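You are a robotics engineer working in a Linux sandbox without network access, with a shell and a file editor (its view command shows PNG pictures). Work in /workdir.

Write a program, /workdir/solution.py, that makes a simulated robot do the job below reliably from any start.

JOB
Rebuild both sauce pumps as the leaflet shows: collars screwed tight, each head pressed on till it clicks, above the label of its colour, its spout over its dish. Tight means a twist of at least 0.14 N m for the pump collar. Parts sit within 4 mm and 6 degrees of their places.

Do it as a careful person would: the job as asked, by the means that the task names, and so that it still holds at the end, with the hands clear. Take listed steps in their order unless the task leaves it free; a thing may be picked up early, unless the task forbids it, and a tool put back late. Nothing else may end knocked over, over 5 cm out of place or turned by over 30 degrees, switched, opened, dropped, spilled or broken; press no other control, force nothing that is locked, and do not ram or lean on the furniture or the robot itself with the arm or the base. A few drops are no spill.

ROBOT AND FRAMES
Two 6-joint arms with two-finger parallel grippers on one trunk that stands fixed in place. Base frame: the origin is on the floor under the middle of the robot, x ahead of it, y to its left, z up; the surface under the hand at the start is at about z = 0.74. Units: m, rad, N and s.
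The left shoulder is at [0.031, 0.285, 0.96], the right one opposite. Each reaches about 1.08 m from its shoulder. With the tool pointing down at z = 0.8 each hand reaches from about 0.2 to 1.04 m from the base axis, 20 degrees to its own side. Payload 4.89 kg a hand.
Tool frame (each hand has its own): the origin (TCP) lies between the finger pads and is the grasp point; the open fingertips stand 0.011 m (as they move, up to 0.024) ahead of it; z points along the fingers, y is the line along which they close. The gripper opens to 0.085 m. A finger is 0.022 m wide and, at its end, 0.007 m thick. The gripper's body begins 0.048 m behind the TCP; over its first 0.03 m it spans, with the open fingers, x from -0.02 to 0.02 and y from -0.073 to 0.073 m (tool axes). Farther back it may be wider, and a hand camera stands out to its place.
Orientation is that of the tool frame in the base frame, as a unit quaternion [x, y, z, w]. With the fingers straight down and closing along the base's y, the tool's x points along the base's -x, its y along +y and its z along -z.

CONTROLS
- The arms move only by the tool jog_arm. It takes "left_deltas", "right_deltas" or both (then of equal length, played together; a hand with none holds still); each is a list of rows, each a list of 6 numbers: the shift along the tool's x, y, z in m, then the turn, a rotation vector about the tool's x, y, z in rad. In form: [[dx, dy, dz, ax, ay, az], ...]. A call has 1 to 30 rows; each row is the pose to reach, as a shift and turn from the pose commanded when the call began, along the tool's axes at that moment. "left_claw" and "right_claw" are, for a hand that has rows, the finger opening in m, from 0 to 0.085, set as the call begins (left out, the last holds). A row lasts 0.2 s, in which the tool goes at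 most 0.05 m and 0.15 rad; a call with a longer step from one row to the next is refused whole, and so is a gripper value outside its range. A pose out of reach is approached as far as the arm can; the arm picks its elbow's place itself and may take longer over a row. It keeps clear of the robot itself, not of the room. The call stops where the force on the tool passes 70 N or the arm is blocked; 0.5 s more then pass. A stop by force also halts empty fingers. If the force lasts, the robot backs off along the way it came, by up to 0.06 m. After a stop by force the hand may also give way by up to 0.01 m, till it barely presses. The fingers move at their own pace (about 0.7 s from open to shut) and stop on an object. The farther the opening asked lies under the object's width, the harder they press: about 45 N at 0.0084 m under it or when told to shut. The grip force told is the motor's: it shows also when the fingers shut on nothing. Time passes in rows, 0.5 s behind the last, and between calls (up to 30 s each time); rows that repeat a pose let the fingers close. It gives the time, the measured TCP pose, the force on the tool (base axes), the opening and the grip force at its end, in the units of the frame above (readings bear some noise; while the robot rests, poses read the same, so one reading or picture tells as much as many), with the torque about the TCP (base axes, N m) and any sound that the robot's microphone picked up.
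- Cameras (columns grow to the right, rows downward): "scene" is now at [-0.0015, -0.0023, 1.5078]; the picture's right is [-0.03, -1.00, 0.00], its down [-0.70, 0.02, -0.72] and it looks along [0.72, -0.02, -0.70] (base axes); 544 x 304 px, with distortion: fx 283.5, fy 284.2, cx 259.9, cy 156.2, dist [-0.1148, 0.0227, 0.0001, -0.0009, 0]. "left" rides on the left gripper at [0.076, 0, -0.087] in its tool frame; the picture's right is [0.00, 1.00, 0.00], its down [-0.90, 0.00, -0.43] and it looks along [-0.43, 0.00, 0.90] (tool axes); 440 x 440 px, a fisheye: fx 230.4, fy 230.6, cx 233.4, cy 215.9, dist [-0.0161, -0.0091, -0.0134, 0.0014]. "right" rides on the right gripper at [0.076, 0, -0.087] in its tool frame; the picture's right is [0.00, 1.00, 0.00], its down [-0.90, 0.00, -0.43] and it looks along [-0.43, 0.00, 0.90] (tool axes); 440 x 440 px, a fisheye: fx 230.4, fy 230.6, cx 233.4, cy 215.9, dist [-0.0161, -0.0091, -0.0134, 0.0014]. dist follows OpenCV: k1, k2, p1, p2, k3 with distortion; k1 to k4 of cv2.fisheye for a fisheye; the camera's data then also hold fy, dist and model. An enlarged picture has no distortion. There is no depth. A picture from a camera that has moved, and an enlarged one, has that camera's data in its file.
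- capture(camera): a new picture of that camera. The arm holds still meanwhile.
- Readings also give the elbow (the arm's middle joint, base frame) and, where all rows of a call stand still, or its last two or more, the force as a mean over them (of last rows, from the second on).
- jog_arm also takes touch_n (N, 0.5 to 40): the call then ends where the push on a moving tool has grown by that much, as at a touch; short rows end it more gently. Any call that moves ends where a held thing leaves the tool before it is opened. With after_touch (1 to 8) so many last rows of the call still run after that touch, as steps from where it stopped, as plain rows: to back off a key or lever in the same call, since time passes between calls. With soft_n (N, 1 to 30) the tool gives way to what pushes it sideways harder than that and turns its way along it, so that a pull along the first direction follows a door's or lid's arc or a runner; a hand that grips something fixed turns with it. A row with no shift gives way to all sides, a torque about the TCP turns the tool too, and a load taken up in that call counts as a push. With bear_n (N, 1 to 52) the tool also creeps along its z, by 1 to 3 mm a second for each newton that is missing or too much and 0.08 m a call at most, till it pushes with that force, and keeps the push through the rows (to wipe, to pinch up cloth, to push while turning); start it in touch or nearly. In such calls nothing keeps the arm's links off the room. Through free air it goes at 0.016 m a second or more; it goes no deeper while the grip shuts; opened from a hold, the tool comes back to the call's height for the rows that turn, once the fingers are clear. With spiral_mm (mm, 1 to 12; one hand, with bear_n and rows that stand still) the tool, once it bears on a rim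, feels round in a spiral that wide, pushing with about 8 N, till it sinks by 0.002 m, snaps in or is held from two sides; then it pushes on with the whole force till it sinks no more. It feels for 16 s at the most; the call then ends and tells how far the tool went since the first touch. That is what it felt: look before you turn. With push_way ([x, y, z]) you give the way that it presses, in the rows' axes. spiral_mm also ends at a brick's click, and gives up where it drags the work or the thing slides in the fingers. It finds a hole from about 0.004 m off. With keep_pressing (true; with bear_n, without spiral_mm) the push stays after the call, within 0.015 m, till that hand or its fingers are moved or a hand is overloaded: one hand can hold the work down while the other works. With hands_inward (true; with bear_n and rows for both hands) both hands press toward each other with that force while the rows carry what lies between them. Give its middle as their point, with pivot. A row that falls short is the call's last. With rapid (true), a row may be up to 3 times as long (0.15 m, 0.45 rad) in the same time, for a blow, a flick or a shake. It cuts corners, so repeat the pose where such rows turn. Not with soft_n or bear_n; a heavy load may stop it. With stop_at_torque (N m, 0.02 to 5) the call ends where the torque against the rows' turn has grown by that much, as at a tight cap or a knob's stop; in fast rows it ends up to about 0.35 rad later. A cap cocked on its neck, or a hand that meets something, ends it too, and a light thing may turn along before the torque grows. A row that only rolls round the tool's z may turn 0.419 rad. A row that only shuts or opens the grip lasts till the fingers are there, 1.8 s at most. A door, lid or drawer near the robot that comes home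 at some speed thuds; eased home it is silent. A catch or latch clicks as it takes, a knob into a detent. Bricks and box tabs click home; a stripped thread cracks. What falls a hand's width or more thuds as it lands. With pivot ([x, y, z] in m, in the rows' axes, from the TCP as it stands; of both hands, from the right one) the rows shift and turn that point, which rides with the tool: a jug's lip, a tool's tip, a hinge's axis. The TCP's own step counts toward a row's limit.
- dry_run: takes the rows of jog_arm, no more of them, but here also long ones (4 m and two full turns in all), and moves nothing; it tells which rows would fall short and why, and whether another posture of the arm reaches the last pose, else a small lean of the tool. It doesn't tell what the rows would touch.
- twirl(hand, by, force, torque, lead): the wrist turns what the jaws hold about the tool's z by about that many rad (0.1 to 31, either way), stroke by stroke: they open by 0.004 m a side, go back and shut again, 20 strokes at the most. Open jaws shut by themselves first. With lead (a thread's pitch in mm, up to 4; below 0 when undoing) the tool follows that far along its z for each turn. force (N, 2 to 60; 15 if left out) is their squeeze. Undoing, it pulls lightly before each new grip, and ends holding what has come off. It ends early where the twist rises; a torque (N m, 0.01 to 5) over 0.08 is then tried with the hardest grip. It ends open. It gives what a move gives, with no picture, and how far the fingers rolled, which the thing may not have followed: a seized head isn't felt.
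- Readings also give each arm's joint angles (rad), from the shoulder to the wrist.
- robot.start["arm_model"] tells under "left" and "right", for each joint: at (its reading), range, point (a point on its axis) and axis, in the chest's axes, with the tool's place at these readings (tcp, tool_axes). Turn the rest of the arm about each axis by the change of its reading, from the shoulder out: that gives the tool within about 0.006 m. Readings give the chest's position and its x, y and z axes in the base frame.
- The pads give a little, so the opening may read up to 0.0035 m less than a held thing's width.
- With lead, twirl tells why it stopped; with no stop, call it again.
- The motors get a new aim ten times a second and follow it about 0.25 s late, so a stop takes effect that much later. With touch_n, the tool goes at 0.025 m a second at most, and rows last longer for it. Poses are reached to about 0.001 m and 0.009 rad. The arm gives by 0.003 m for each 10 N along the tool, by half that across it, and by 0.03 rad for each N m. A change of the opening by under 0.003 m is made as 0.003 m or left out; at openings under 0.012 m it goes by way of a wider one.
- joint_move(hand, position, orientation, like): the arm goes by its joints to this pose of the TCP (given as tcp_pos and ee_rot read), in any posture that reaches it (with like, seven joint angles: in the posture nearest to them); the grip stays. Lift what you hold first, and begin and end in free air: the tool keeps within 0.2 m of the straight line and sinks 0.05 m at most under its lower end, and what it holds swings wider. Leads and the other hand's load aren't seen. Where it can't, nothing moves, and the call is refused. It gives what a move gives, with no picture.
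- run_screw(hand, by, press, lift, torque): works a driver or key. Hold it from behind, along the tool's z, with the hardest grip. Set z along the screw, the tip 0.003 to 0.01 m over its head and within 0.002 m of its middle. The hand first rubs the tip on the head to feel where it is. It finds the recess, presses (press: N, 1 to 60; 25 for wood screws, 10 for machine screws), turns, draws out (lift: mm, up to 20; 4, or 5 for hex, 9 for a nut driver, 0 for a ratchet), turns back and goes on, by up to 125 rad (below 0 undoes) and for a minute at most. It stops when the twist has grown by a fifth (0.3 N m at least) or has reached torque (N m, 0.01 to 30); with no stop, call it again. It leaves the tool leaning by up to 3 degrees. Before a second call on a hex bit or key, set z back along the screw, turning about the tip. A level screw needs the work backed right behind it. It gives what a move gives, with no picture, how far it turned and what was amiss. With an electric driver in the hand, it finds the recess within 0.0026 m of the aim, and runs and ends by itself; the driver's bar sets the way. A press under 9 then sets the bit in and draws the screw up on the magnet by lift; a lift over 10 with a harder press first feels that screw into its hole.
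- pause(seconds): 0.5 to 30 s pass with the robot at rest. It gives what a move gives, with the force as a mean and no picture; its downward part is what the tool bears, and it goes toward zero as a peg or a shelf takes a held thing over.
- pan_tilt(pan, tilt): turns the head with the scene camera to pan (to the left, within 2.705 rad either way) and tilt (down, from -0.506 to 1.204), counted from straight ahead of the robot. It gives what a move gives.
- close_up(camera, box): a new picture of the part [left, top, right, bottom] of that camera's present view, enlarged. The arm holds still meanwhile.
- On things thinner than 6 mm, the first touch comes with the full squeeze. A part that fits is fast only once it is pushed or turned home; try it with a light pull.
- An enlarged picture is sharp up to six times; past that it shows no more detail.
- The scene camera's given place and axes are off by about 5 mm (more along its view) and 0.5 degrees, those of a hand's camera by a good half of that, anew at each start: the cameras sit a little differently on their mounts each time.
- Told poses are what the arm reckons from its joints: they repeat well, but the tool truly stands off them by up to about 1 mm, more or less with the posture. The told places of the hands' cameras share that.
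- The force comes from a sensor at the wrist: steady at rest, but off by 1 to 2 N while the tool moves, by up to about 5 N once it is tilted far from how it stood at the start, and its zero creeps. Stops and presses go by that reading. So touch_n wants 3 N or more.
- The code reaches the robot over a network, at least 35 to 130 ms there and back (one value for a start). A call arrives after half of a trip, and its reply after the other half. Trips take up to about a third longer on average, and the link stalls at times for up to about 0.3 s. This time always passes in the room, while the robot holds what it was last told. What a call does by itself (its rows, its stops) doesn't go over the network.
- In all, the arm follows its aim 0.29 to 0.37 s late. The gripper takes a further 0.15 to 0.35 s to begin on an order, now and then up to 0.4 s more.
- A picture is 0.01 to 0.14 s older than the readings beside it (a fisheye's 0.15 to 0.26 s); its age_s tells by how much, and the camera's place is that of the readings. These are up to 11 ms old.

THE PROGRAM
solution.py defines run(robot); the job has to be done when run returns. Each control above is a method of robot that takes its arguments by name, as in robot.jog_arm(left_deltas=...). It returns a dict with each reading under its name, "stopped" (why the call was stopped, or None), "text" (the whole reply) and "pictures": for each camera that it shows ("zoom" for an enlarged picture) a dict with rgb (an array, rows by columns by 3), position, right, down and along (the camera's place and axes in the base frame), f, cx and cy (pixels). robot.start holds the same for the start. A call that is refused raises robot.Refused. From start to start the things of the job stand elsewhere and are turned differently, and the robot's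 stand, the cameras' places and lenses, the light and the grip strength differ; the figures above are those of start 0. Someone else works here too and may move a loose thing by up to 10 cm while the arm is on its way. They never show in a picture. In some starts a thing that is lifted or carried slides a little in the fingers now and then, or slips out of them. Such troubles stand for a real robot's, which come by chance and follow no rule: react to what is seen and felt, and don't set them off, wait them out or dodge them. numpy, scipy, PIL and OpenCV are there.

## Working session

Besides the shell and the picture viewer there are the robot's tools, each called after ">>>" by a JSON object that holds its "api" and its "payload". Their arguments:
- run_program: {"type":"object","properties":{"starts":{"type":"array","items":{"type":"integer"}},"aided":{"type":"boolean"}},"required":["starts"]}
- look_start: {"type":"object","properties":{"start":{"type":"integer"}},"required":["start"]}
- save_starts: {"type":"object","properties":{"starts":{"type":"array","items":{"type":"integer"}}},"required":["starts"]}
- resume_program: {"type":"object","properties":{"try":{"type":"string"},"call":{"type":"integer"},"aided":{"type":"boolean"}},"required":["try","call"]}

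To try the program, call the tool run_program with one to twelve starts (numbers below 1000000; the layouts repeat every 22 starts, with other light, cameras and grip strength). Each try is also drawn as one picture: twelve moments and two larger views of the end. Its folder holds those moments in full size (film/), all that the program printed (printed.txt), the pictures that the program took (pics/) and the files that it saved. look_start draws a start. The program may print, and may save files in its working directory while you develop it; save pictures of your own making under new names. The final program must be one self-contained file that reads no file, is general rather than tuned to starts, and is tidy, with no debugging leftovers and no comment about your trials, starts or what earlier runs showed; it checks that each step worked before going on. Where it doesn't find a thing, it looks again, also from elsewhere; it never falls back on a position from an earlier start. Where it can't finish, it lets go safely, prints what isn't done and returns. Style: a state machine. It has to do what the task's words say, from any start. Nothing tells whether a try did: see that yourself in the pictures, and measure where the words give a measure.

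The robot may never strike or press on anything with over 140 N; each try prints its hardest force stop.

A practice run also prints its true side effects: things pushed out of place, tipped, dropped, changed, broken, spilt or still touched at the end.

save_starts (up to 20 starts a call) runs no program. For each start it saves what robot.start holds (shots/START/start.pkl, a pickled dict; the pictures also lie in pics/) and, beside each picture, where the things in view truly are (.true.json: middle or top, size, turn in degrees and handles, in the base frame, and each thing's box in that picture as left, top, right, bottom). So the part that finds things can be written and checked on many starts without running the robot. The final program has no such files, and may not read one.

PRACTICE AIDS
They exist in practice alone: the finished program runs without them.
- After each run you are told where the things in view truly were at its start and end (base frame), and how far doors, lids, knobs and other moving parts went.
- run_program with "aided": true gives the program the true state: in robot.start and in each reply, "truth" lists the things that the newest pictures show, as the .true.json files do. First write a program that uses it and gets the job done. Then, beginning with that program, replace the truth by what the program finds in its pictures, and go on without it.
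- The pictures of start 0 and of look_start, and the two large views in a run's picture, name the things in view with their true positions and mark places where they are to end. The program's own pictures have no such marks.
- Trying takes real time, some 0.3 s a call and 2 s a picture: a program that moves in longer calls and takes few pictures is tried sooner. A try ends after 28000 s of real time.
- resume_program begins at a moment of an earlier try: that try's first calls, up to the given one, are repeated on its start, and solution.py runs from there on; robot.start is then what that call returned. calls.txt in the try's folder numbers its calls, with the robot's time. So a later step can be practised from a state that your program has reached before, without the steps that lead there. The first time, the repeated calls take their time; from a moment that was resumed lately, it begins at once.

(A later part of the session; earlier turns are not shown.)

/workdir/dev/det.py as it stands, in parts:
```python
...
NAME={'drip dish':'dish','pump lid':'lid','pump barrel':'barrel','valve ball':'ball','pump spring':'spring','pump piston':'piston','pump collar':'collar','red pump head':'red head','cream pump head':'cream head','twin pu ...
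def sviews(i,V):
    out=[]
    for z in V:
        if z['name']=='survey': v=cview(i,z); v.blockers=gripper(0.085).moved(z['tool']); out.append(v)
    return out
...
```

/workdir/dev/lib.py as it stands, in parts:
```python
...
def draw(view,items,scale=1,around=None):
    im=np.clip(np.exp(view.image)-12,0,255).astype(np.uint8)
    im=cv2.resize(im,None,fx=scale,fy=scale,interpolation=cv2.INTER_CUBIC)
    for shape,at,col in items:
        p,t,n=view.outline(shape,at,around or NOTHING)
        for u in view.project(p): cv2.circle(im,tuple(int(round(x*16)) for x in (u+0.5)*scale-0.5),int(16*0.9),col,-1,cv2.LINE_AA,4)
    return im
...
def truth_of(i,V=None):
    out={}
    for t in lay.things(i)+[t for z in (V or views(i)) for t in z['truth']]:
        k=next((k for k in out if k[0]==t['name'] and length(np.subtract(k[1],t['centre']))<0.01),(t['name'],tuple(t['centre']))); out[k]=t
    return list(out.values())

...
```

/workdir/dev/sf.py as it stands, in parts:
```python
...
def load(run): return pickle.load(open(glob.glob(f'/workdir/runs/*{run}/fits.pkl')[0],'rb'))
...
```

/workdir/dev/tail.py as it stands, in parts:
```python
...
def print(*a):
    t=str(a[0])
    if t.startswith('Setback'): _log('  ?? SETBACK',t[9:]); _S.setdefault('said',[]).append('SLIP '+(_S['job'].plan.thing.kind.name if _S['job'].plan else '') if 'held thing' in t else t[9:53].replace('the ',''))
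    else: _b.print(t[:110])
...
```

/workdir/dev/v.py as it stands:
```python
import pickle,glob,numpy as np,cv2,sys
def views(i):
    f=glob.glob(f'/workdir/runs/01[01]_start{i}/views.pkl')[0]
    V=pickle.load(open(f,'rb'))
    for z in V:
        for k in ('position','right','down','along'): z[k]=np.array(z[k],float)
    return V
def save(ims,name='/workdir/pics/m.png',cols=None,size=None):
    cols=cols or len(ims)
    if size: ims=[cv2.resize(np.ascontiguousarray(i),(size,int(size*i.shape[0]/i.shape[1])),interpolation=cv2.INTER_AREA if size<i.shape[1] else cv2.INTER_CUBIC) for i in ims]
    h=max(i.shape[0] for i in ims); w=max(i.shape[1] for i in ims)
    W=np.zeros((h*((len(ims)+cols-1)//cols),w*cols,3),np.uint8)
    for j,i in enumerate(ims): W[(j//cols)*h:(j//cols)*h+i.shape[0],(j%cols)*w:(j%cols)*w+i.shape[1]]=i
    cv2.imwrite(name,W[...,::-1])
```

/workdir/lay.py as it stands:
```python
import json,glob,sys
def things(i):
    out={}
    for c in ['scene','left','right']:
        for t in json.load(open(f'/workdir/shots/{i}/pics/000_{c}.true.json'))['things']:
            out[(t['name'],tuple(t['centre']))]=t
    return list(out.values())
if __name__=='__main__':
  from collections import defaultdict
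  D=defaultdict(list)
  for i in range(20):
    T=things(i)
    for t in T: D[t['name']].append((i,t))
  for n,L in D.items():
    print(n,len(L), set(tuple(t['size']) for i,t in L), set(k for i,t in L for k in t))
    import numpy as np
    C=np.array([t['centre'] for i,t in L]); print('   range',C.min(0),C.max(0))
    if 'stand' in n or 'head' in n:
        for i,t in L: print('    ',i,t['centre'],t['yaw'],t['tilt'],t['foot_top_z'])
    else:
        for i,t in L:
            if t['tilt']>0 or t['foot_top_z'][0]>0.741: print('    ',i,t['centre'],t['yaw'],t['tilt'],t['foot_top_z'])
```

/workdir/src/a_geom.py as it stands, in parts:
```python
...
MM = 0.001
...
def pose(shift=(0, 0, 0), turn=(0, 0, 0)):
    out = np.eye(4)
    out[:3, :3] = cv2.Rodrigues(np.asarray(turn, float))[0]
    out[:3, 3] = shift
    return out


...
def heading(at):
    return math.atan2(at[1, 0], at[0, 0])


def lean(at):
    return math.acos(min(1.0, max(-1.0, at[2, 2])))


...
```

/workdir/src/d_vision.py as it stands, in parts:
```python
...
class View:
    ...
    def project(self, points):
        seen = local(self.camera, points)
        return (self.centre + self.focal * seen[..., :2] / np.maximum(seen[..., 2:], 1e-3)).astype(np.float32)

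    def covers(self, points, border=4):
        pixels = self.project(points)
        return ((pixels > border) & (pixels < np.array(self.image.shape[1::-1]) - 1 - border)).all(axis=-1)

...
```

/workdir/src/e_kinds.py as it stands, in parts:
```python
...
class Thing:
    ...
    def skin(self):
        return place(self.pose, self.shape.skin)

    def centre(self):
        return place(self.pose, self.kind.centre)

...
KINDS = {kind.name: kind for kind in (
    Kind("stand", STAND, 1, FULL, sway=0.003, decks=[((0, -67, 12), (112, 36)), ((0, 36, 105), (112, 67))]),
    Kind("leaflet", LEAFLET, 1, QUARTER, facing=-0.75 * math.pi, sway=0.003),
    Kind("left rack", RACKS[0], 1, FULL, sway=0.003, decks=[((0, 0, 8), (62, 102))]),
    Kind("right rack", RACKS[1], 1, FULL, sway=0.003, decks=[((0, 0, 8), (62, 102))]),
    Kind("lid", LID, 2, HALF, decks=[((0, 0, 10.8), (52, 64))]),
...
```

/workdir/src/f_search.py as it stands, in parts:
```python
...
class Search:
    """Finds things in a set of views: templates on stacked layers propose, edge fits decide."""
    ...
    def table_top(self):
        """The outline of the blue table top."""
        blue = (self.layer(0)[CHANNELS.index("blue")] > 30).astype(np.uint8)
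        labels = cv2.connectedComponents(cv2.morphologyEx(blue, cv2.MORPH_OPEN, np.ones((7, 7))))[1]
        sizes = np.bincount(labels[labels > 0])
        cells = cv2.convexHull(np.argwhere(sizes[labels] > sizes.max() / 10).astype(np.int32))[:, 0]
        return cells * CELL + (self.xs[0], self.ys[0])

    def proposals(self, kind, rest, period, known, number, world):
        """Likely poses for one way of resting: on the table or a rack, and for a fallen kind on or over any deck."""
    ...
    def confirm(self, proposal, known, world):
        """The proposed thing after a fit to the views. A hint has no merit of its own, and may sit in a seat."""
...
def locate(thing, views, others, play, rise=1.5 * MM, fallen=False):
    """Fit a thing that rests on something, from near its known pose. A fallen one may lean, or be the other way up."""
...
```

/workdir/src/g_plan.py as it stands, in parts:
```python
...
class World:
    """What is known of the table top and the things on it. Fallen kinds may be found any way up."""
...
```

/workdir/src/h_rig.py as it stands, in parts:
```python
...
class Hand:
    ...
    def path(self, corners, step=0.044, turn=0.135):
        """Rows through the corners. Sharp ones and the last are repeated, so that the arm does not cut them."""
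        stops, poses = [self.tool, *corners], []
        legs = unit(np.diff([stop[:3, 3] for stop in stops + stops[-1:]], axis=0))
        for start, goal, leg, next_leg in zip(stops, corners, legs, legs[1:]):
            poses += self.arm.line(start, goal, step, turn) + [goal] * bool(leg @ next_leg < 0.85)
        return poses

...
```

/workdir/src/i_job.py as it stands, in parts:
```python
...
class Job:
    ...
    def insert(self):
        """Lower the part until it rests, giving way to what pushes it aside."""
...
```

```bash
cd /workdir/dev && cat det.py detsum.py; cat ../src/f_search.py; cat ../src/e_kinds.py; ls -la /tmp/detbak/det_14.pkl
```

```text
from lib import *
NAME={'drip dish':'dish','pump lid':'lid','pump barrel':'barrel','valve ball':'ball','pump spring':'spring','pump piston':'piston','pump collar':'collar','red pump head':'red head','cream pump head':'cream head','twin pump stand':'stand'}
def sviews(i,V):
    out=[]
    for z in V:
        if z['name']=='survey': v=cview(i,z); v.blockers=gripper(0.085).moved(z['tool']); out.append(v)
    return out
if __name__=='__main__':
  rng=[int(a) for a in sys.argv[1:]] or range(20)
  for i in rng:
    V=views(i); T=[t for t in truth_of(i,V) if t['name'] in NAME]; t0=time.time()
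    S=Search(sviews(i,V),(0.5,-0.78),(1.3,0.78)); known=[]; rows=[]; W=World(); W.top=S.table_top()
    for n,k in KINDS.items():
        t1=time.time(); F=S.find(k,known,k.number+1,W); known+=F[:k.number]; s=''
        for q,f in enumerate(F):
            c=[t for t in T if NAME[t['name']]==n]; d=min([length(np.array(t['centre'])-f.centre()) for t in c] or [np.nan])*1000
            rows.append((i,n,q<k.number,d,f.score,0,0,*f.centre(),lean(f.pose),len(c)==k.number))
            s+=' %s%.2f(%.2f %.2f) d%.1f'%('' if q<k.number else '|| ',f.score,0,0,d)
        if len(rng)<3: print(n,s,'%.1fs'%(time.time()-t1))
    print(i,'time %.1f'%(time.time()-t0),len(S.layers),end='; ',flush=True)
    pickle.dump((rows,[(t.kind.name,t.pose,t.score) for t in known]),open(f'/workdir/dev/det_{i}.pkl','wb'))
from lib import *
R=[r for i in range(20) for r in pickle.load(open(f'/workdir/dev/det_{i}.pkl','rb'))[0]]
for n in KINDS:
    a=[r for r in R if r[1]==n]; good=[r for r in a if r[2] and not r[3]>6]; bad=[r for r in a if r[2] and r[3]>6]; rest=[r for r in a if not r[2]]
    g=np.array([r[3:7] for r in good]); f=np.array([r[3:7] for r in rest] or [[0]*4]); 
    lo=min(good,key=lambda r:r[4]); hi=max(rest,key=lambda r:r[4]) if rest else [0]*9
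    print('%-10s n=%d true min %.2f@%d med %.2f (fit %.2f/%.2f merit %.2f/%.2f) dmax %.1f | next max %.2f@%d (fit %.2f merit %.2f) med %.2f'%(n,len(good),lo[4],lo[0],np.median(g[:,1]),g[:,2].min(),np.median(g[:,2]),g[:,3].min(),np.median(g[:,3]),np.nanmax(np.r_[g[:,0],0]),hi[4],hi[0],f[:,2].max(),f[:,3].max(),np.median(f[:,1])))
    for r in bad: print('      BAD',r[0],np.array(r[3:11]),r[11])
# ---------------------------------------------------------------------------------------------
# Searching the table
# ---------------------------------------------------------------------------------------------

CHANNELS = ("edge 0", "edge 45", "edge 90", "edge 135", "blue", "dark", "light", "red", "wiry", "spot", "glint")
CELL, LAYER = 2 * MM, 4 * MM
FARTHEST = 1.2
SURE, FAIR, FAINT = 0.46, 0.35, 0.2


class Overhead:
    """A view redrawn as seen straight down from its eye, with one value per channel and cell."""

    def __init__(self, view):
        corners = np.array([(u, v, view.focal) for u in (0, 440) for v in (0, 440)]) - [*view.centre, 0]
        rays = corners @ view.camera[:3, :3].T
        self.eye, self.height = view.eye, view.eye[2] - TABLE
        ground = view.eye[:2] + np.clip(rays[:, :2] / np.maximum(-rays[:, 2:], 1e-6), -1.6, 1.6) * self.height
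        self.low = ground.min(axis=0)
        xs, ys = (np.arange(low, high, CELL / 2) for low, high in zip(self.low, ground.max(axis=0)))
        points = np.stack(np.broadcast_arrays(xs[:, None], ys[None], TABLE), axis=-1)
        smooth = 0.3 * CELL * view.focal / self.height
        image = view.sample(cv2.GaussianBlur(view.image, (0, 0), smooth), points)
        valid = view.covers(points) & ~self._blocked(view, points)
        warmth = image[..., 0] - image[..., 2]
        blue = np.median(image[valid & (warmth < np.percentile(warmth[valid], 5) + 0.2)], axis=0)
        warmth, brightness = warmth - (blue[0] - blue[2]), image.mean(axis=2) - blue.mean()
        gx, gy = np.gradient(cv2.GaussianBlur(image, (0, 0), 0.7), axis=(0, 1))
        power = (gx ** 2 + gy ** 2).sum(axis=2)
        ridge = power / (cv2.dilate(power, np.ones((3, 3))) + 0.03 ** 2)
        cos, sin = (cv2.GaussianBlur(part.sum(axis=2) * ridge / (power + 1e-9), (0, 0), 1.1) * 1.8
                    for part in (gy ** 2 - gx ** 2, -2 * gx * gy))
        ground_colour = cv2.medianBlur((image * 45).astype(np.uint8), 35) / np.float32(45)
        neutral = np.minimum(ramp(warmth, 0.1, 0.28), ramp(warmth, 0.95, 0.7))
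        channels = [cos, sin, -cos, -sin, ramp(warmth, 0.2, 0.1), np.minimum(neutral, ramp(brightness, 0.0, -0.2)),
                    np.minimum(neutral, ramp(brightness, -0.2, 0.05)), ramp(warmth, 0.6, 0.9),
                    ramp(cv2.GaussianBlur(np.minimum(np.sqrt(power), 0.12), (0, 0), 2.5), 0.02, 0.07),
                    ramp(length(cv2.GaussianBlur(image, (0, 0), 2) - ground_colour), 0.05, 0.2),
                    ramp(cv2.dilate(brightness - cv2.medianBlur(brightness, 5), np.ones((5, 5))), 0.04, 0.16)]
        self.values = (np.clip(np.dstack(channels), -1, 1) * 100 * valid[..., None]).astype(np.int8)
        self.valid = valid.astype(np.int8)

    @staticmethod
    def _blocked(view, points):
        coarse = points[::6, ::6]
        hidden = view.blockers.grown(2 * MM).hide(view.eye, coarse.reshape(-1, 3)).reshape(coarse.shape[:2])
        return np.kron(hidden, np.ones((6, 6), bool))[:points.shape[0], :points.shape[1]]

    def cells(self, axis, coordinates, height):
        """Which of the coordinates, at a height over the table, fall on which rows or columns."""
        spread = (coordinates - self.eye[axis]) * self.height / max(self.height - height, 1e-3)
        index = np.rint((self.eye[axis] + spread - self.low[axis]) / (CELL / 2)).astype(int)
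        inside = np.flatnonzero((index >= 0) & (index < self.valid.shape[axis]))
        return (slice(inside[0], inside[-1] + 1) if len(inside) else slice(0, 0)), index[inside]


def ramp(values, low, high):
    return np.clip((values - low) * (2 / (high - low)) - 1, -1, 1)


class Search:
    """Finds things in a set of views: templates on stacked layers propose, edge fits decide."""

    def __init__(self, views, low, high):
        self.views, self.overheads = views, [Overhead(view) for view in views]
        self.xs, self.ys = (np.arange(a, b, CELL) for a, b in zip(low, high))
        self.layers = {}

    def layer(self, level):
        if level not in self.layers:
            total = np.zeros((len(self.xs), len(self.ys), len(CHANNELS)), np.int16)
            count = np.zeros(total.shape[:2], np.int16)
            for overhead in self.overheads:
                rows, i = overhead.cells(0, self.xs, level * LAYER)
                columns, j = overhead.cells(1, self.ys, level * LAYER)
                total[rows, columns] += overhead.values[i][:, j]
                count[rows, columns] += overhead.valid[i][:, j]
            mean = (total / (count[..., None] + np.float32(0.2))).astype(np.int8)
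            self.layers[level] = np.moveaxis(mean, 2, 0).copy()
        return self.layers[level]

    def marks(self, shape, rest):
        """Points of a resting shape that show from above: colour marks, then level edges with their bearings."""
        above = View({"rgb": np.zeros((440, 440, 3)), "f": 2000, "cx": 220, "cy": 220}, lift(3.0) @ POINTING_DOWN)
        points, tangents, _ = above.outline(shape, rest, NOTHING)
        level = np.abs(tangents[:, 2]) < 0.4
        stride = 1 + level.sum() // 90
        coloured = [(point, CHANNELS.index(name))
                    for name, points in shape.colours.items() for point in place(rest, points)]
        return coloured, points[level][::stride], np.arctan2(tangents[level, 1], tangents[level, 0])[::stride]

    def footprint(self, clouds, margin):
        """The cells that lie under any of the clouds of points, grown or shrunk by a margin."""
        mask = np.zeros((len(self.xs), len(self.ys)), np.uint8)
        for cloud in clouds:
            cells = (cloud[:, 1::-1] - (self.ys[0], self.xs[0])) / CELL
            cv2.fillConvexPoly(mask, cv2.convexHull(cells.astype(np.int32)), 1)
        return (cv2.dilate if margin > 0 else cv2.erode)(mask, np.ones((1 + 2 * round(abs(margin) / CELL),) * 2)) > 0

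    def propose(self, kind, rest, period, allowed, number):
        """The best few poses for one way of resting, with their merits."""
        coloured, points, bearings = self.marks(kind.shape, rest)
        anchor, anchor_channel = coloured[0]
        stride = 2 if kind.radius > 0.075 else 1
        likely = allowed & (self.layer(round(anchor[2] / LAYER))[anchor_channel] > (-30 if period else -101))
        cells = np.argwhere(likely[::stride, ::stride]) * stride
        angles = np.linspace(0, period, max(1, round(period * kind.radius / (1.5 * CELL * stride))), endpoint=False)
        marks = [(point, np.full(len(angles), channel), 0.3 / len(coloured)) for point, channel in coloured]
        marks += [(point, np.rint((bearing + angles) / (math.pi / 4)).astype(int) % 4, 0.7 / len(points))
                  for point, bearing in zip(points, bearings)]
        shares = 1 + len(cells) * len(angles) // 500000
        sifted = [self.sift(cells[share::shares], angles, anchor, marks, 4000 // shares) for share in range(shares)]
        i, j, k, merit = map(np.concatenate, zip(*sifted))
        found = []
        while len(found) < number and len(merit):
            best = merit.argmax()
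            at = pose((self.xs[i[best]], self.ys[j[best]], 0)) @ turn_z(angles[k[best]]) @ pose((*-anchor[:2], TABLE))
            found.append(Thing(kind, at @ rest, float(merit[best])))
            keep = ((np.hypot(i - i[best], j - j[best]) > 5 * stride)
                    | (np.abs(wrap(angles[k] - angles[k[best]], max(period, QUARTER))) > 0.5))
            i, j, k, merit = i[keep], j[keep], k[keep], merit[keep]
        return found

    def sift(self, cells, angles, anchor, marks, enough):
        """Try the marks one by one on all cells and angles, and drop the worse candidates on the way."""
        i, j = np.repeat(cells.T, len(angles), axis=1)
        k, merit = np.tile(np.arange(len(angles)), len(cells)), np.zeros(len(i), np.float32)
        for done, index in enumerate(np.random.default_rng(0).permutation(len(marks)), 1):
            point, channels, weight = marks[index]
            offset = np.rint(np.exp(1j * angles) * complex(*(point - anchor)[:2]) / CELL)
            rows = np.clip(i + offset.real.astype(int)[k], 0, len(self.xs) - 1)
            columns = np.clip(j + offset.imag.astype(int)[k], 0, len(self.ys) - 1)
            merit += self.layer(round(point[2] / LAYER))[channels[k], rows, columns] * np.float32(weight / 100)
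            if done % 8 == 0 and len(merit) > enough:
                keep = np.argpartition(-merit, len(merit) // 4)[:len(merit) // 4]
                i, j, k, merit = i[keep], j[keep], k[keep], merit[keep]
        return i, j, k, merit

    def table_top(self):
        """The outline of the blue table top."""
        blue = (self.layer(0)[CHANNELS.index("blue")] > 30).astype(np.uint8)
        labels = cv2.connectedComponents(cv2.morphologyEx(blue, cv2.MORPH_OPEN, np.ones((7, 7))))[1]
        sizes = np.bincount(labels[labels > 0])
        cells = cv2.convexHull(np.argwhere(sizes[labels] > sizes.max() / 10).astype(np.int32))[:, 0]
        return cells * CELL + (self.xs[0], self.ys[0])

    def proposals(self, kind, rest, period, known, number, world):
        """Likely poses for one way of resting: on the table or a rack, and for a fallen kind on or over any deck."""
        fallen, overhang = kind in world.fallen, 5 * MM if is_upright(rest) else -5 * MM
        reach = self.footprint([world.top], 0.025 if is_upright(rest) else -6 * MM)
        reach &= (self.xs < (2.0 if kind.radius > 0.1 else FARTHEST))[:, None]
        large = [thing.skin() for thing in known if thing.kind.radius > 0.075 and "rack" not in thing.kind.name]
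        free = reach & ~self.footprint(large, -0.008)
        racks = [deck for thing in known if "rack" in thing.kind.name for deck in thing.decks()]

        def on_level(height, allowed, decks):
            return [thing for thing in self.propose(kind, lift(height) @ rest, period, allowed, 20)
                    if inset(world.top, thing.centre()) > -overhang and fits_in(thing, known, 0.35 if fallen else 0.08)
                    and (share_on(thing, decks) > 0.05 if decks else share_on(thing, racks) < 0.7)][:2 + number]

        low = on_level(0.0, free, []) + on_level(8 * MM, free & self.footprint(racks, 0.04), racks)
        high = [thing for other in known if fallen for deck in other.decks() for rise in (0.0, 10 * MM)
                for thing in on_level(deck[:, 2].mean() - TABLE + rise, self.footprint([deck], 0.03), [deck])[:1]]
        return low + sorted(high, key=lambda thing: -thing.score)[:4]

    def confirm(self, proposal, known, world):
        """The proposed thing after a fit to the views. A hint has no merit of its own, and may sit in a seat."""
        fallen = proposal.kind in world.fallen
        views = [view for view in self.views if view.covers(proposal.skin()[::7]).mean() > 0.3]
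        fit = locate(proposal, views, known, 3 * MM, fallen=fallen)
        score = fit.score if proposal.score is None else (fit.score + proposal.score) / 2
        thing = Thing(proposal.kind, fit.pose, score + world.trust(proposal))
        return [thing] if proposal.score is None or fits_in(thing, known, 0.3 if fallen else 0.08) else []

    def find(self, kind, known, number, world):
        """Up to that many things of a kind, best first, that take no known thing's place."""
        fallen = kind in world.fallen
        hints = [Thing(kind, at, None) for at in world.hints(kind)] if fallen else []
        candidates, found = [thing for hint in hints for thing in self.confirm(hint, known, world)], []
        for rest, period in (rest for rest in kind.rests if fallen or not is_upside_down(rest[0])):
            for proposal in self.proposals(kind, rest, period, known, number, world):
                candidates += self.confirm(proposal, known, world)
            found = []
            for thing in sorted(candidates, key=lambda thing: -thing.score):
                if len(found) < number and fits_in(thing, found, 0.08):
                    found.append(thing)
            if len(found) == number and found[-1].score > SURE and not fallen:
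                break
        return found

    def complete(self, known, world):
        """The known things and all others that show. Faint parts come last, so that they take no clear one's place."""
        known = list(known)
        for least, kind in itertools.product((FAIR, FAINT), KINDS.values()):
            number = kind.number - sum(thing.kind is kind for thing in known)
            found = self.find(kind, known, number, world) if number else []
            known += [thing for thing in found if thing.score > (FAINT if kind.radius > 0.1 else least)]
        return known


def inset(outline, point):
    """How far a point lies inside an outline, seen from above."""
    return cv2.pointPolygonTest(outline[:, :2].astype(np.float32), (float(point[0]), float(point[1])), True)


def share_on(thing, decks):
    """How much of a thing's foot is over one of the decks."""
    skin = thing.skin()
    foot = skin[skin[:, 2] < skin[:, 2].min() + 2 * MM]
    foot = foot[::1 + len(foot) // 40]
    return max((np.mean([inset(deck, point) > -2 * MM for point in foot]) for deck in decks), default=0.0)


def fits_in(thing, others, share):
    """Whether no more than a share of a thing would run through the others."""
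    near = solids_of(others, thing.centre(), thing.kind.radius)
    return (near.distance(place(thing.pose, thing.shape.core)) < 0).mean() < share


def fit_kind(kind, guess, views, *setting):
    """The best fit from a guess. A barrel's flange, a head's spout and a spring's wire are tried in several turns."""
    twists = (0.0, kind.twist, -kind.twist) if kind.twist and abs(guess[2, 2]) > 0.7 else (0.0,)
    close = views and all(length(view.eye - guess[:3, 3]) < 0.3 for view in views)
    shapes = COILS if kind.name == "spring" and close else [kind.shape]
    fits = [(twist, Fit(shape, guess @ turn_z(twist), views, *setting)) for shape in shapes for twist in twists]
    return max(fits, key=lambda option: option[1].score - 0.02 * bool(option[0]))[1]


def locate(thing, views, others, play, rise=1.5 * MM, fallen=False):
    """Fit a thing that rests on something, from near its known pose. A fallen one may lean, or be the other way up."""
    kind, centre = thing.kind, thing.centre()
    on_end = abs(thing.pose[2, 2]) > 0.8
    spin = 0.0 if kind.period == ROUND and on_end else min(0.15, 1.5 * play / kind.radius)
    pivot = pose((centre[0], centre[1], thing.solids().bottom()))
    around = solids_of([other for other in others if other is not thing], centre, kind.radius + 0.1)
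    resting = (play, play, rise, kind.sway, kind.sway, spin), pivot, around, 2 * play
    leaning = (play, play, 4 * MM, 0.2, 0.2, spin), pose(centre), around, 3 * play
    fits = [(0.0, fit_kind(kind, thing.pose, views, *resting))]
    if fallen and kind.sway:
        fits.append((0.06, fit_kind(kind, thing.pose, views, *leaning)))
        if on_end and any(is_upside_down(rest) for rest, _ in kind.rests):
            fits.append((0.02, fit_kind(kind, thing.pose @ turned_about(kind.centre, turn_y(HALF)), views, *resting)))
    return max(fits, key=lambda option: option[1].score - option[0])[1]
# ---------------------------------------------------------------------------------------------
# The things on the table
# ---------------------------------------------------------------------------------------------

TABLE = 0.74


class Kind:
    """A sort of thing: its shape, how many there are, and the ways it can rest.

    Each rest is a turn from the upright, with the period of the headings that look different.
    Each deck is a level face that parts can lie on: its middle and half its size, in millimetres.
    The twist is a turn by which one of its edges can be taken for the next.
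    """

    def __init__(self, name, shape, number, period, tipped=(), facing=0.0, sway=0.02, twist=0.0, decks=()):
        self.name, self.shape, self.number = name, shape, number
        self.period, self.sway, self.twist, self.decks = period, sway, twist, decks
        self.rests = [(lift(-shape.solids.moved(turn).bottom()) @ turn, cycle)
                      for turn, cycle in [(turn_z(facing), period), *tipped]]
        self.centre = (shape.skin.min(axis=0) + shape.skin.max(axis=0)) / 2
        self.radius = length(shape.skin - self.centre).max()


class Thing:
    def __init__(self, kind, at, score):
        self.kind, self.shape, self.pose, self.score = kind, kind.shape, at, score

    def solids(self):
        return self.shape.solids.moved(self.pose)

    def skin(self):
        return place(self.pose, self.shape.skin)

    def centre(self):
        return place(self.pose, self.kind.centre)

    def decks(self):
        """The corners of each of the thing's decks."""
        corners = np.array([(1, 1, 0), (-1, 1, 0), (-1, -1, 0), (1, -1, 0)])
        return [place(self.pose, (middle + corners * (*half, 0)) * MM) for middle, half in self.kind.decks]


def solids_of(things, near, radius):
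    close = [thing for thing in things if length(thing.centre() - near) < radius + thing.kind.radius]
    return sum((thing.solids() for thing in close), NOTHING)


ROUND, QUARTER, HALF, FULL = 0.0, math.pi / 2, math.pi, 2 * math.pi
HEAD_RESTS = [(turn_y(1.3), FULL), (turn_y(-1.3), FULL), (turn_y(HALF), FULL)]
KINDS = {kind.name: kind for kind in (
    Kind("stand", STAND, 1, FULL, sway=0.003, decks=[((0, -67, 12), (112, 36)), ((0, 36, 105), (112, 67))]),
    Kind("leaflet", LEAFLET, 1, QUARTER, facing=-0.75 * math.pi, sway=0.003),
    Kind("left rack", RACKS[0], 1, FULL, sway=0.003, decks=[((0, 0, 8), (62, 102))]),
    Kind("right rack", RACKS[1], 1, FULL, sway=0.003, decks=[((0, 0, 8), (62, 102))]),
    Kind("lid", LID, 2, HALF, decks=[((0, 0, 10.8), (52, 64))]),
    Kind("red head", RED_HEAD, 1, FULL, HEAD_RESTS, sway=0.08, twist=0.11),
    Kind("barrel", BARREL, 2, QUARTER, [(turn_y(1.54), FULL), (turn_y(HALF), QUARTER)], twist=0.2),
    Kind("cream head", CREAM_HEAD, 1, FULL, HEAD_RESTS, sway=0.08, twist=0.11),
    Kind("dish", DISH, 2, ROUND, [(turn_y(HALF), ROUND)]),
    Kind("collar", COLLAR, 2, ROUND, [(turn_y(HALF), ROUND), (turn_y(QUARTER), FULL)]),
    Kind("piston", PISTON, 2, ROUND, [(turn_y(1.64), FULL)]),
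    Kind("spring", SPRING, 2, ROUND, [(turn_y(QUARTER), HALF)]),
    Kind("ball", BALL, 2, ROUND, sway=0.0),
)}


def is_upright(at):
    return lean(at) < 0.6


def is_upside_down(at):
    return lean(at) > 2.3
-rw-r--r-- 1 agent agent 7063 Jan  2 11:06 /tmp/detbak/det_14.pkl
```

```bash
cd /workdir/dev && cat lib.py | head -40; cat > /tmp/d14.py <<'E'
import sys; sys.path.insert(0,'/workdir/dev')
from det import *
i=14
for f in ('/tmp/detbak/det_14.pkl','/workdir/dev/det_14.pkl'):
    r,k=pickle.load(open(f,'rb'))
    for x in r:
        if 'cream' in x[1]: print(f[-22:],x[2],np.round(x[3:11],3))
V=views(i); T=[t for t in truth_of(i,V) if t['name'] in NAME]
print([ (t['centre'],t['yaw'],t.get('tilt')) for t in T if 'cream' in t['name']])
S=Search(sviews(i,V),(0.5,-0.78),(1.3,0.78)); W=World(); W.top=S.table_top()
known=[Thing(KINDS[n],P,s) for n,P,s in k if list(KINDS).index(n)<7]
kind=KINDS['cream head']
for rest,period in kind.rests[:3]:
    for p in S.proposals(kind,rest,period,known,2,W):
        c=S.confirm(p,known,W)
        print('lean %.2f'%lean(rest),np.round(p.centre(),3),'%.0f merit %.2f'%(math.degrees(heading(p.pose)),p.score),[(np.round(t.centre(),3),round(t.score,3),round(math.degrees(heading(t.pose)))) for t in c])
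E
OMP_NUM_THREADS=1 python /tmp/d14.py
```

```text
import glob,sys,time,pickle
sys.path.insert(0,'/workdir/dev'); sys.path.insert(0,'/workdir')
from v import *
for _f in sorted(glob.glob('/workdir/src/*.py')): exec(compile(open(_f).read().replace('self.edges = np.concatenate(edges)','self.edges = np.concatenate(edges); self.groups = np.repeat(np.arange(len(edges)),[len(e) for e in edges])'),_f,'exec'))
np.set_printoptions(precision=2,suppress=True,linewidth=170)
def told(z):
    R=np.column_stack([z['right'],z['down'],z['along']]); U,_,Vt=np.linalg.svd(R); T=np.eye(4); T[:3,:3]=U@Vt; T[:3,3]=z['position']; return T
def draw(view,items,scale=1,around=None):
    im=np.clip(np.exp(view.image)-12,0,255).astype(np.uint8)
    im=cv2.resize(im,None,fx=scale,fy=scale,interpolation=cv2.INTER_CUBIC)
    for shape,at,col in items:
        p,t,n=view.outline(shape,at,around or NOTHING)
        for u in view.project(p): cv2.circle(im,tuple(int(round(x*16)) for x in (u+0.5)*scale-0.5),int(16*0.9),col,-1,cv2.LINE_AA,4)
    return im
_CAL=pickle.load(open('/workdir/dev/calibf.pkl','rb'))
def E_of(i,h): p=_CAL[i,h]; return pose(p[:3]*MM,p[3:6]*1e-3)
def mount_of(V,h):
    M=np.array([inverse(z['tool'])@told(z) for z in V if z['hand']==h]); T=np.eye(4); T[:3,3]=M[:,:3,3].mean(0); T[:3,:3]=Rotation.from_matrix(M[:,:3,:3]).mean().as_matrix(); return T
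def cview(i,z): return View(z,told(z)@E_of(i,z['hand']))
def ortho(view,at,xr,yr,res,grid=5,gain=1):
    xs=np.arange(xr[0],xr[1],res); ys=np.arange(yr[1],yr[0],-res); X,Y=np.meshgrid(xs,ys)
    P=place(at,np.stack([X,Y,0*X],-1)*MM)
    im=np.clip((np.exp(view.sample(view.image,P))-12)*gain,0,255).astype(np.uint8); ov=im.copy()
    for k in range(int(np.ceil(xr[0]/grid)),int(xr[1]/grid)+1): c=int(round((k*grid-xr[0])/res)); cv2.line(ov,(c,0),(c,len(ys)),(255,255,0),1)
    for k in range(int(np.ceil(yr[0]/grid)),int(yr[1]/grid)+1): c=int(round((yr[1]-k*grid)/res)); cv2.line(ov,(0,c),(len(xs),c),(255,255,0),1)
    im=cv2.addWeighted(im,0.8,ov,0.2,0)
    for k in range(int(np.ceil(xr[0]/grid)),int(xr[1]/grid)+1):
        if k%2==0: cv2.putText(im,str(k*grid),(int((k*grid-xr[0])/res)-8,10),0,0.35,(255,0,0),1)
    for k in range(int(np.ceil(yr[0]/grid)),int(yr[1]/grid)+1):
        if k%2==0: cv2.putText(im,str(k*grid),(0,int((yr[1]-k*grid)/res)+3),0,0.35,(255,0,0),1)
    return im
import lay
def truth_of(i,V=None):
    out={}
    for t in lay.things(i)+[t for z in (V or views(i)) for t in z['truth']]:
        k=next((k for k in out if k[0]==t['name'] and length(np.subtract(k[1],t['centre']))<0.01),(t['name'],tuple(t['centre']))); out[k]=t
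    return list(out.values())

SH={'drip dish':(DISH,(0,0,8.5)),'pump lid':(LID,(0,0,13)),'pump barrel':(BARREL,(0,0,61)),'valve ball':(BALL,(0,0,8)),'pump spring':(SPRING,(0,0,25)),'pump piston':(PISTON,(0,0,44.5)),'pump collar':(COLLAR,(0,0,8.5)),'red pump head':(RED_HEAD,(0,-42,23)),'cream pump head':(CREAM_HEAD,(0,-42,23)),'twin pump stand':(STAND,(0,0,52.5))}
def true_pose(t):
/tmp/detbak/det_14.pkl True [2.18 0.54 0.   0.   0.95 0.31 0.76 0.05]
/tmp/detbak/det_14.pkl False [275.2    0.36   0.     0.     1.07   0.06   0.76   1.33]
workdir/dev/det_14.pkl True [80.39  0.54  0.    0.    0.9   0.24  0.76  0.06]
workdir/dev/det_14.pkl False [286.24   0.35   0.     0.     1.06   0.04   0.76   1.35]
[([0.953, 0.308, 0.763], 125.0, 0)]
lean 0.00 [0.88 0.27 0.76] -77 merit 0.60 [(array([0.88, 0.27, 0.76]), 0.526, -76)]
lean 0.00 [0.95 0.3  0.76] 122 merit 0.60 [(array([0.95, 0.31, 0.76]), 0.532, 123)]
lean 0.00 [0.9  0.24 0.76] -21 merit 0.57 [(array([0.9 , 0.24, 0.76]), 0.536, -20)]
lean 0.00 [0.95 0.26 0.76] 56 merit 0.51 [(array([0.95, 0.26, 0.76]), 0.472, 55)]
lean 0.00 [0.88 0.28 0.77] 138 merit 0.48 [(array([0.88, 0.28, 0.77]), 0.309, 136)]
lean 1.30 [1.06 0.06 0.76] 8 merit 0.52 [(array([1.06, 0.06, 0.76]), 0.321, 6)]
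lean 1.30 [0.76 0.08 0.76] 8 merit 0.51 [(array([0.76, 0.08, 0.76]), 0.319, 7)]
lean 1.30 [1.06 0.07 0.76] 5 merit 0.51 [(array([1.07, 0.07, 0.76]), 0.344, 11)]
lean 1.30 [0.69 0.2  0.76] 5 merit 0.50 [(array([0.68, 0.2 , 0.76]), 0.313, 6)]
lean 1.30 [0.69 0.19 0.77] 5 merit 0.49 [(array([0.68, 0.19, 0.77]), 0.299, 5)]
lean 1.30 [0.75 0.13 0.77] 0 merit 0.48 [(array([0.75, 0.13, 0.77]), 0.321, -6)]
lean 1.30 [ 0.68 -0.51  0.77] 5 merit 0.48 [(array([ 0.68, -0.52,  0.77]), 0.311, 8)]
lean 1.30 [0.75 0.11 0.77] 0 merit 0.47 [(array([0.75, 0.11, 0.77]), 0.314, -5)]
lean 1.30 [1.07 0.08 0.76] 177 merit 0.53 [(array([1.07, 0.08, 0.76]), 0.345, 178)]
lean 1.30 [1.06 0.12 0.76] 180 merit 0.51 []
lean 1.30 [1.06 0.08 0.76] 169 merit 0.51 [(array([1.06, 0.08, 0.76]), 0.309, 174)]
lean 1.30 [1.06 0.04 0.76] 169 merit 0.51 [(array([1.06, 0.04, 0.76]), 0.352, 166)]
lean 1.30 [0.88 0.22 0.77] 21 merit 0.51 [(array([0.88, 0.21, 0.77]), 0.308, 14)]
lean 1.30 [ 0.68 -0.49  0.77] 177 merit 0.51 [(array([ 0.68, -0.5 ,  0.77]), 0.324, 178)]
lean 1.30 [0.68 0.21 0.77] 177 merit 0.48 [(array([0.68, 0.21, 0.77]), 0.309, 175)]
lean 1.30 [0.75 0.13 0.77] 0 merit 0.48 [(array([0.75, 0.13, 0.77]), 0.309, 2)]
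```

```bash
cd /workdir/dev && cat >> /tmp/d14.py <<'E'
ims=[]
P=[p for p in S.proposals(kind,*kind.rests[0],known,2,W)]
C=[S.confirm(p,known,W)[0] for p in P[:3]]
knob=C[1].pose[:3,3]
for v in S.views:
    if v.covers(C[1].skin()[::7]).mean()>0.3 or v.covers(C[2].skin()[::7]).mean()>0.3:
        u=v.project(knob[None]+(0,0,.02))[0]; 
        for items in ([],[(kind.shape,C[1].pose,(0,255,0)),(kind.shape,C[2].pose,(255,0,0))]):
            im=draw(v,items,2); pad=cv2.copyMakeBorder(im,400,400,400,400,0); x,y=int(u[0]*2)+400,int(u[1]*2)+400
            ims.append(pad[y-200:y+200,x-200:x+200])
print(len(ims))
top=np.hstack(ims[0::2][:4]); bot=np.hstack(ims[1::2][:4])
cv2.imwrite('/workdir/pics/m.png',np.vstack([top,bot])[...,::-1])
for c in C:
    views=[v for v in S.views if v.covers(c.skin()[::7]).mean()>0.3]
    f=locate(c,views,known,3*MM); print(len(views),f.match,f.score,f.count)
E
OMP_NUM_THREADS=1 python /tmp/d14.py | tail -4; cat ../src/d_vision.py; grep -n "HEAD\|def head" -A0 ../src/c_shapes.py; sed -n '/def pump_head/,/^$/p' ../src/c_shapes.py
```

```text
4
2 0.382365735013731 0.46974449002903895 197
2 0.41414738427285275 0.4976892297878808 217
2 0.40468982704610434 0.5172071142718524 189
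# ---------------------------------------------------------------------------------------------
# Fitting a shape's edges to pictures
# ---------------------------------------------------------------------------------------------

class View:
    """An enlarged picture with its camera pose and the solids that stand in its way."""

    def __init__(self, picture, camera, blockers=NOTHING):
        self.image = np.log(np.asarray(picture["rgb"], np.float32) + 12)
        self.focal = picture["f"]
        self.centre = np.array([picture["cx"], picture["cy"]]) - 0.5
        self.camera, self.eye, self.blockers = camera, camera[:3, 3], blockers

    def project(self, points):
        seen = local(self.camera, points)
        return (self.centre + self.focal * seen[..., :2] / np.maximum(seen[..., 2:], 1e-3)).astype(np.float32)

    def covers(self, points, border=4):
        pixels = self.project(points)
        return ((pixels > border) & (pixels < np.array(self.image.shape[1::-1]) - 1 - border)).all(axis=-1)

    def sample(self, image, points):
        """Values of an image at a two-dimensional array of points."""
        return cv2.remap(image, self.project(points), None, cv2.INTER_LINEAR, borderMode=cv2.BORDER_REPLICATE)

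    def outline(self, shape, at, around):
        """The shape's edge samples that this view shows: their points, tangents and normals."""
        centre, tangent, wire = place(at, shape.edges[:, :3]), shape.edges[:, 3:6] @ at[:3, :3].T, shape.edges[:, 6:]
        side = np.cross(tangent, self.eye - centre)
        apart = length(side)[:, None] + 1e-9
        sine = np.clip(wire / apart, -1, 1)
        normal = (side * np.sqrt(1 - sine ** 2) + np.cross(side, tangent) * sine) / apart
        point = centre + wire * normal
        rows = np.flatnonzero(self.covers(point) & (apart[:, 0] > 0.2 * length(self.eye - centre)))
        if len(rows):
            solids = shape.solids.moved(at).grown(-0.4 * MM) + (self.blockers + around).grown(1.2 * MM)
            rows = rows[~solids.hide(self.eye, point[rows])]
        return point[rows], tangent[rows], normal[rows]


PROFILE = np.linspace(-1, 1, 41)


class Evidence:
    """The picture edges found across each visible edge sample of a shape at a guessed pose."""

    def __init__(self, shape, at, views, around, reach):
        parts = [self._measure(view, *view.outline(shape, at, around), reach) for view in views]
        parts = [part for part in parts if part is not None]
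        self.count = sum(len(part[0]) for part in parts)
        if self.count:
            self.points, self.normals, self.pixel, self.offsets, self.strengths = map(np.concatenate, zip(*parts))

    @staticmethod
    def _measure(view, points, tangents, normals, reach):
        if len(points) < 6:
            return None
        pixel = local(view.camera, points)[:, 2] / view.focal
        step = np.maximum(reach, 5 * pixel) * (PROFILE[1] - PROFILE[0])
        spread = max(1.0, 0.8 * float(np.median(step / pixel)))
        image = cv2.GaussianBlur(view.image, (0, 0), 0.7 * spread)
        across = points[:, None] + normals[:, None] * (step[:, None] * PROFILE / (PROFILE[1] - PROFILE[0]))[..., None]
        along = tangents * (1.5 * spread * pixel)[:, None]
        before, middle, after = (view.sample(image, across + k * along[:, None]) for k in (-1, 0, 1))
        slope = length(np.gradient(before + middle + after, axis=1)) / 3 * (spread * pixel / step)[:, None]
        skew = length(after - before) / 3
        left, top, right = slope[:, :-2], slope[:, 1:-1], slope[:, 2:]
        power = np.maximum(top ** 2 - 2 * skew[:, 1:-1] ** 2, 0)
        peak = (top > left) & (top >= right)
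        strength = np.where(peak, power / (power + 0.025 ** 2), 0) * (0.6 + 0.4 * top / (top + 0.1))
        shift = np.clip(0.5 * (right - left) / np.maximum(2 * top - left - right, 1e-9), -0.5, 0.5)
        offset = (np.arange(top.shape[1]) - top.shape[1] // 2 + shift) * step[:, None]
        best = np.argsort(-strength, axis=1)[:, :5]
        return points, normals, pixel, np.take_along_axis(offset, best, 1), np.take_along_axis(strength, best, 1)

    def levers(self, pivot):
        """How far each sample moves across its edge for a shift and turn in the pivot's axes."""
        normals = self.normals @ pivot[:3, :3]
        return np.hstack([normals, np.cross(local(pivot, self.points), normals)])

    def support(self, moves, width):
        """For each sample and picture edge, how well they meet after the samples' moves."""
        return self.strengths * np.exp(-0.5 * ((moves[..., None] - self.offsets) / width[:, None]) ** 2)


class Fit:
    """The pose near a guess at which a shape's edges match the pictures best.

    The play gives the expected error of the guess: three shifts and three turns in the axes of
    the pivot. The match is the share of the visible edges that the pictures confirm, in the
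    direction where it is least. The score is that share over all edges, and lower where little
    of the shape is in view.
    """

    def __init__(self, shape, guess, views, play, pivot=None, around=NOTHING, reach=6 * MM):
        pivot = guess if pivot is None else pivot
        play, change = np.asarray(play, float), np.zeros(6)
        random = np.random.default_rng(0)
        self.pose, self.match, self.score, self.count = guess, 0.0, 0.0, 0
        for span in (reach, reach / 2, 1.5 * MM, 1.5 * MM):
            seen = Evidence(shape, self.pose, views, around, span)
            if seen.count < 12:
                return
            moved = pivot @ pose(change[:3] * play[:3])
            levers = seen.levers(moved) * play
            step = np.zeros(6)
            if span > 2 * MM:
                step = self._explore(seen, levers, change, span, random)
            for width in span * np.array([0.2, 0.2, 0.14, 0.14, 0.1, 0.1]):
                step = self._settle(seen, levers, change, step, np.maximum(width, 0.9 * seen.pixel))
            change = change + step
            self.pose = rigid(pivot @ pose(change[:3] * play[:3], change[3:] * play[3:]) @ inverse(pivot) @ guess)
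        self.count = seen.count
        width = np.maximum(0.35 * MM, 0.7 * seen.pixel)
        hits, *misses = seen.support(levers @ step + np.array([[0], [-4], [-3], [3], [4]]) * width, width).max(axis=2)
        hits -= 0.6 * np.mean(misses, axis=0)
        across = np.linalg.svd(seen.normals, full_matrices=False)[2][:2]
        facing = (seen.normals @ across.T @ circle(1 / MM, 0, 16)[:8, :2].T) ** 4
        weakest = ((hits @ facing + 4 * hits.mean()) / (facing.sum(axis=0) + 4)).min()
        self.match = float(weakest) * min(1.0, seen.count / 30)
        self.score = float(hits.mean()) * min(1.0, seen.count / 30) * min(1.0, seen.count / (0.5 * len(shape.edges)))

    @staticmethod
    def _explore(seen, levers, change, span, random):
        """A random search that narrows round its best trials."""
        width = np.maximum(0.18 * span, seen.pixel)
        scale = np.minimum(1.2, 0.45 * span / (np.sqrt((levers ** 2).mean(axis=0)) * 1.4 + 1e-9))
        table = seen.support(PROFILE[:, None] * span, width).max(axis=2)
        best = np.zeros((1, 6))
        for shrink in (1.0, 0.4, 0.2):
            parents = best[random.integers(len(best), size=500)]
            trials = np.vstack([best, parents + random.normal(size=(500, 6)) * scale * shrink])
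            cells = np.rint((trials @ levers.T / span + 1) * (len(PROFILE) // 2))
            cells = np.clip(cells, 0, len(PROFILE) - 1).astype(int)
            merit = table[cells, np.arange(seen.count)].mean(axis=1) - 0.004 * ((trials + change) ** 2).sum(axis=1)
            best = trials[np.argsort(-merit)[:12]]
        return best[0]

    @staticmethod
    def _settle(seen, levers, change, step, width):
        """One round of robust least squares."""
        support = seen.support(levers @ step, width)
        total = support.sum(axis=1)
        aim = (support * seen.offsets).sum(axis=1) / (total + 1e-9)
        weight = total / (total + 0.3) * np.minimum(total, 1) / width ** 2 * min(1.0, 30 / seen.count)
        return np.linalg.solve(levers.T * weight @ levers + np.eye(6), levers.T @ (weight * aim) - change)
26:def head_shape(colour):
--
70:CREAM_HEAD, RED_HEAD = head_shape("light"), head_shape("red")
```

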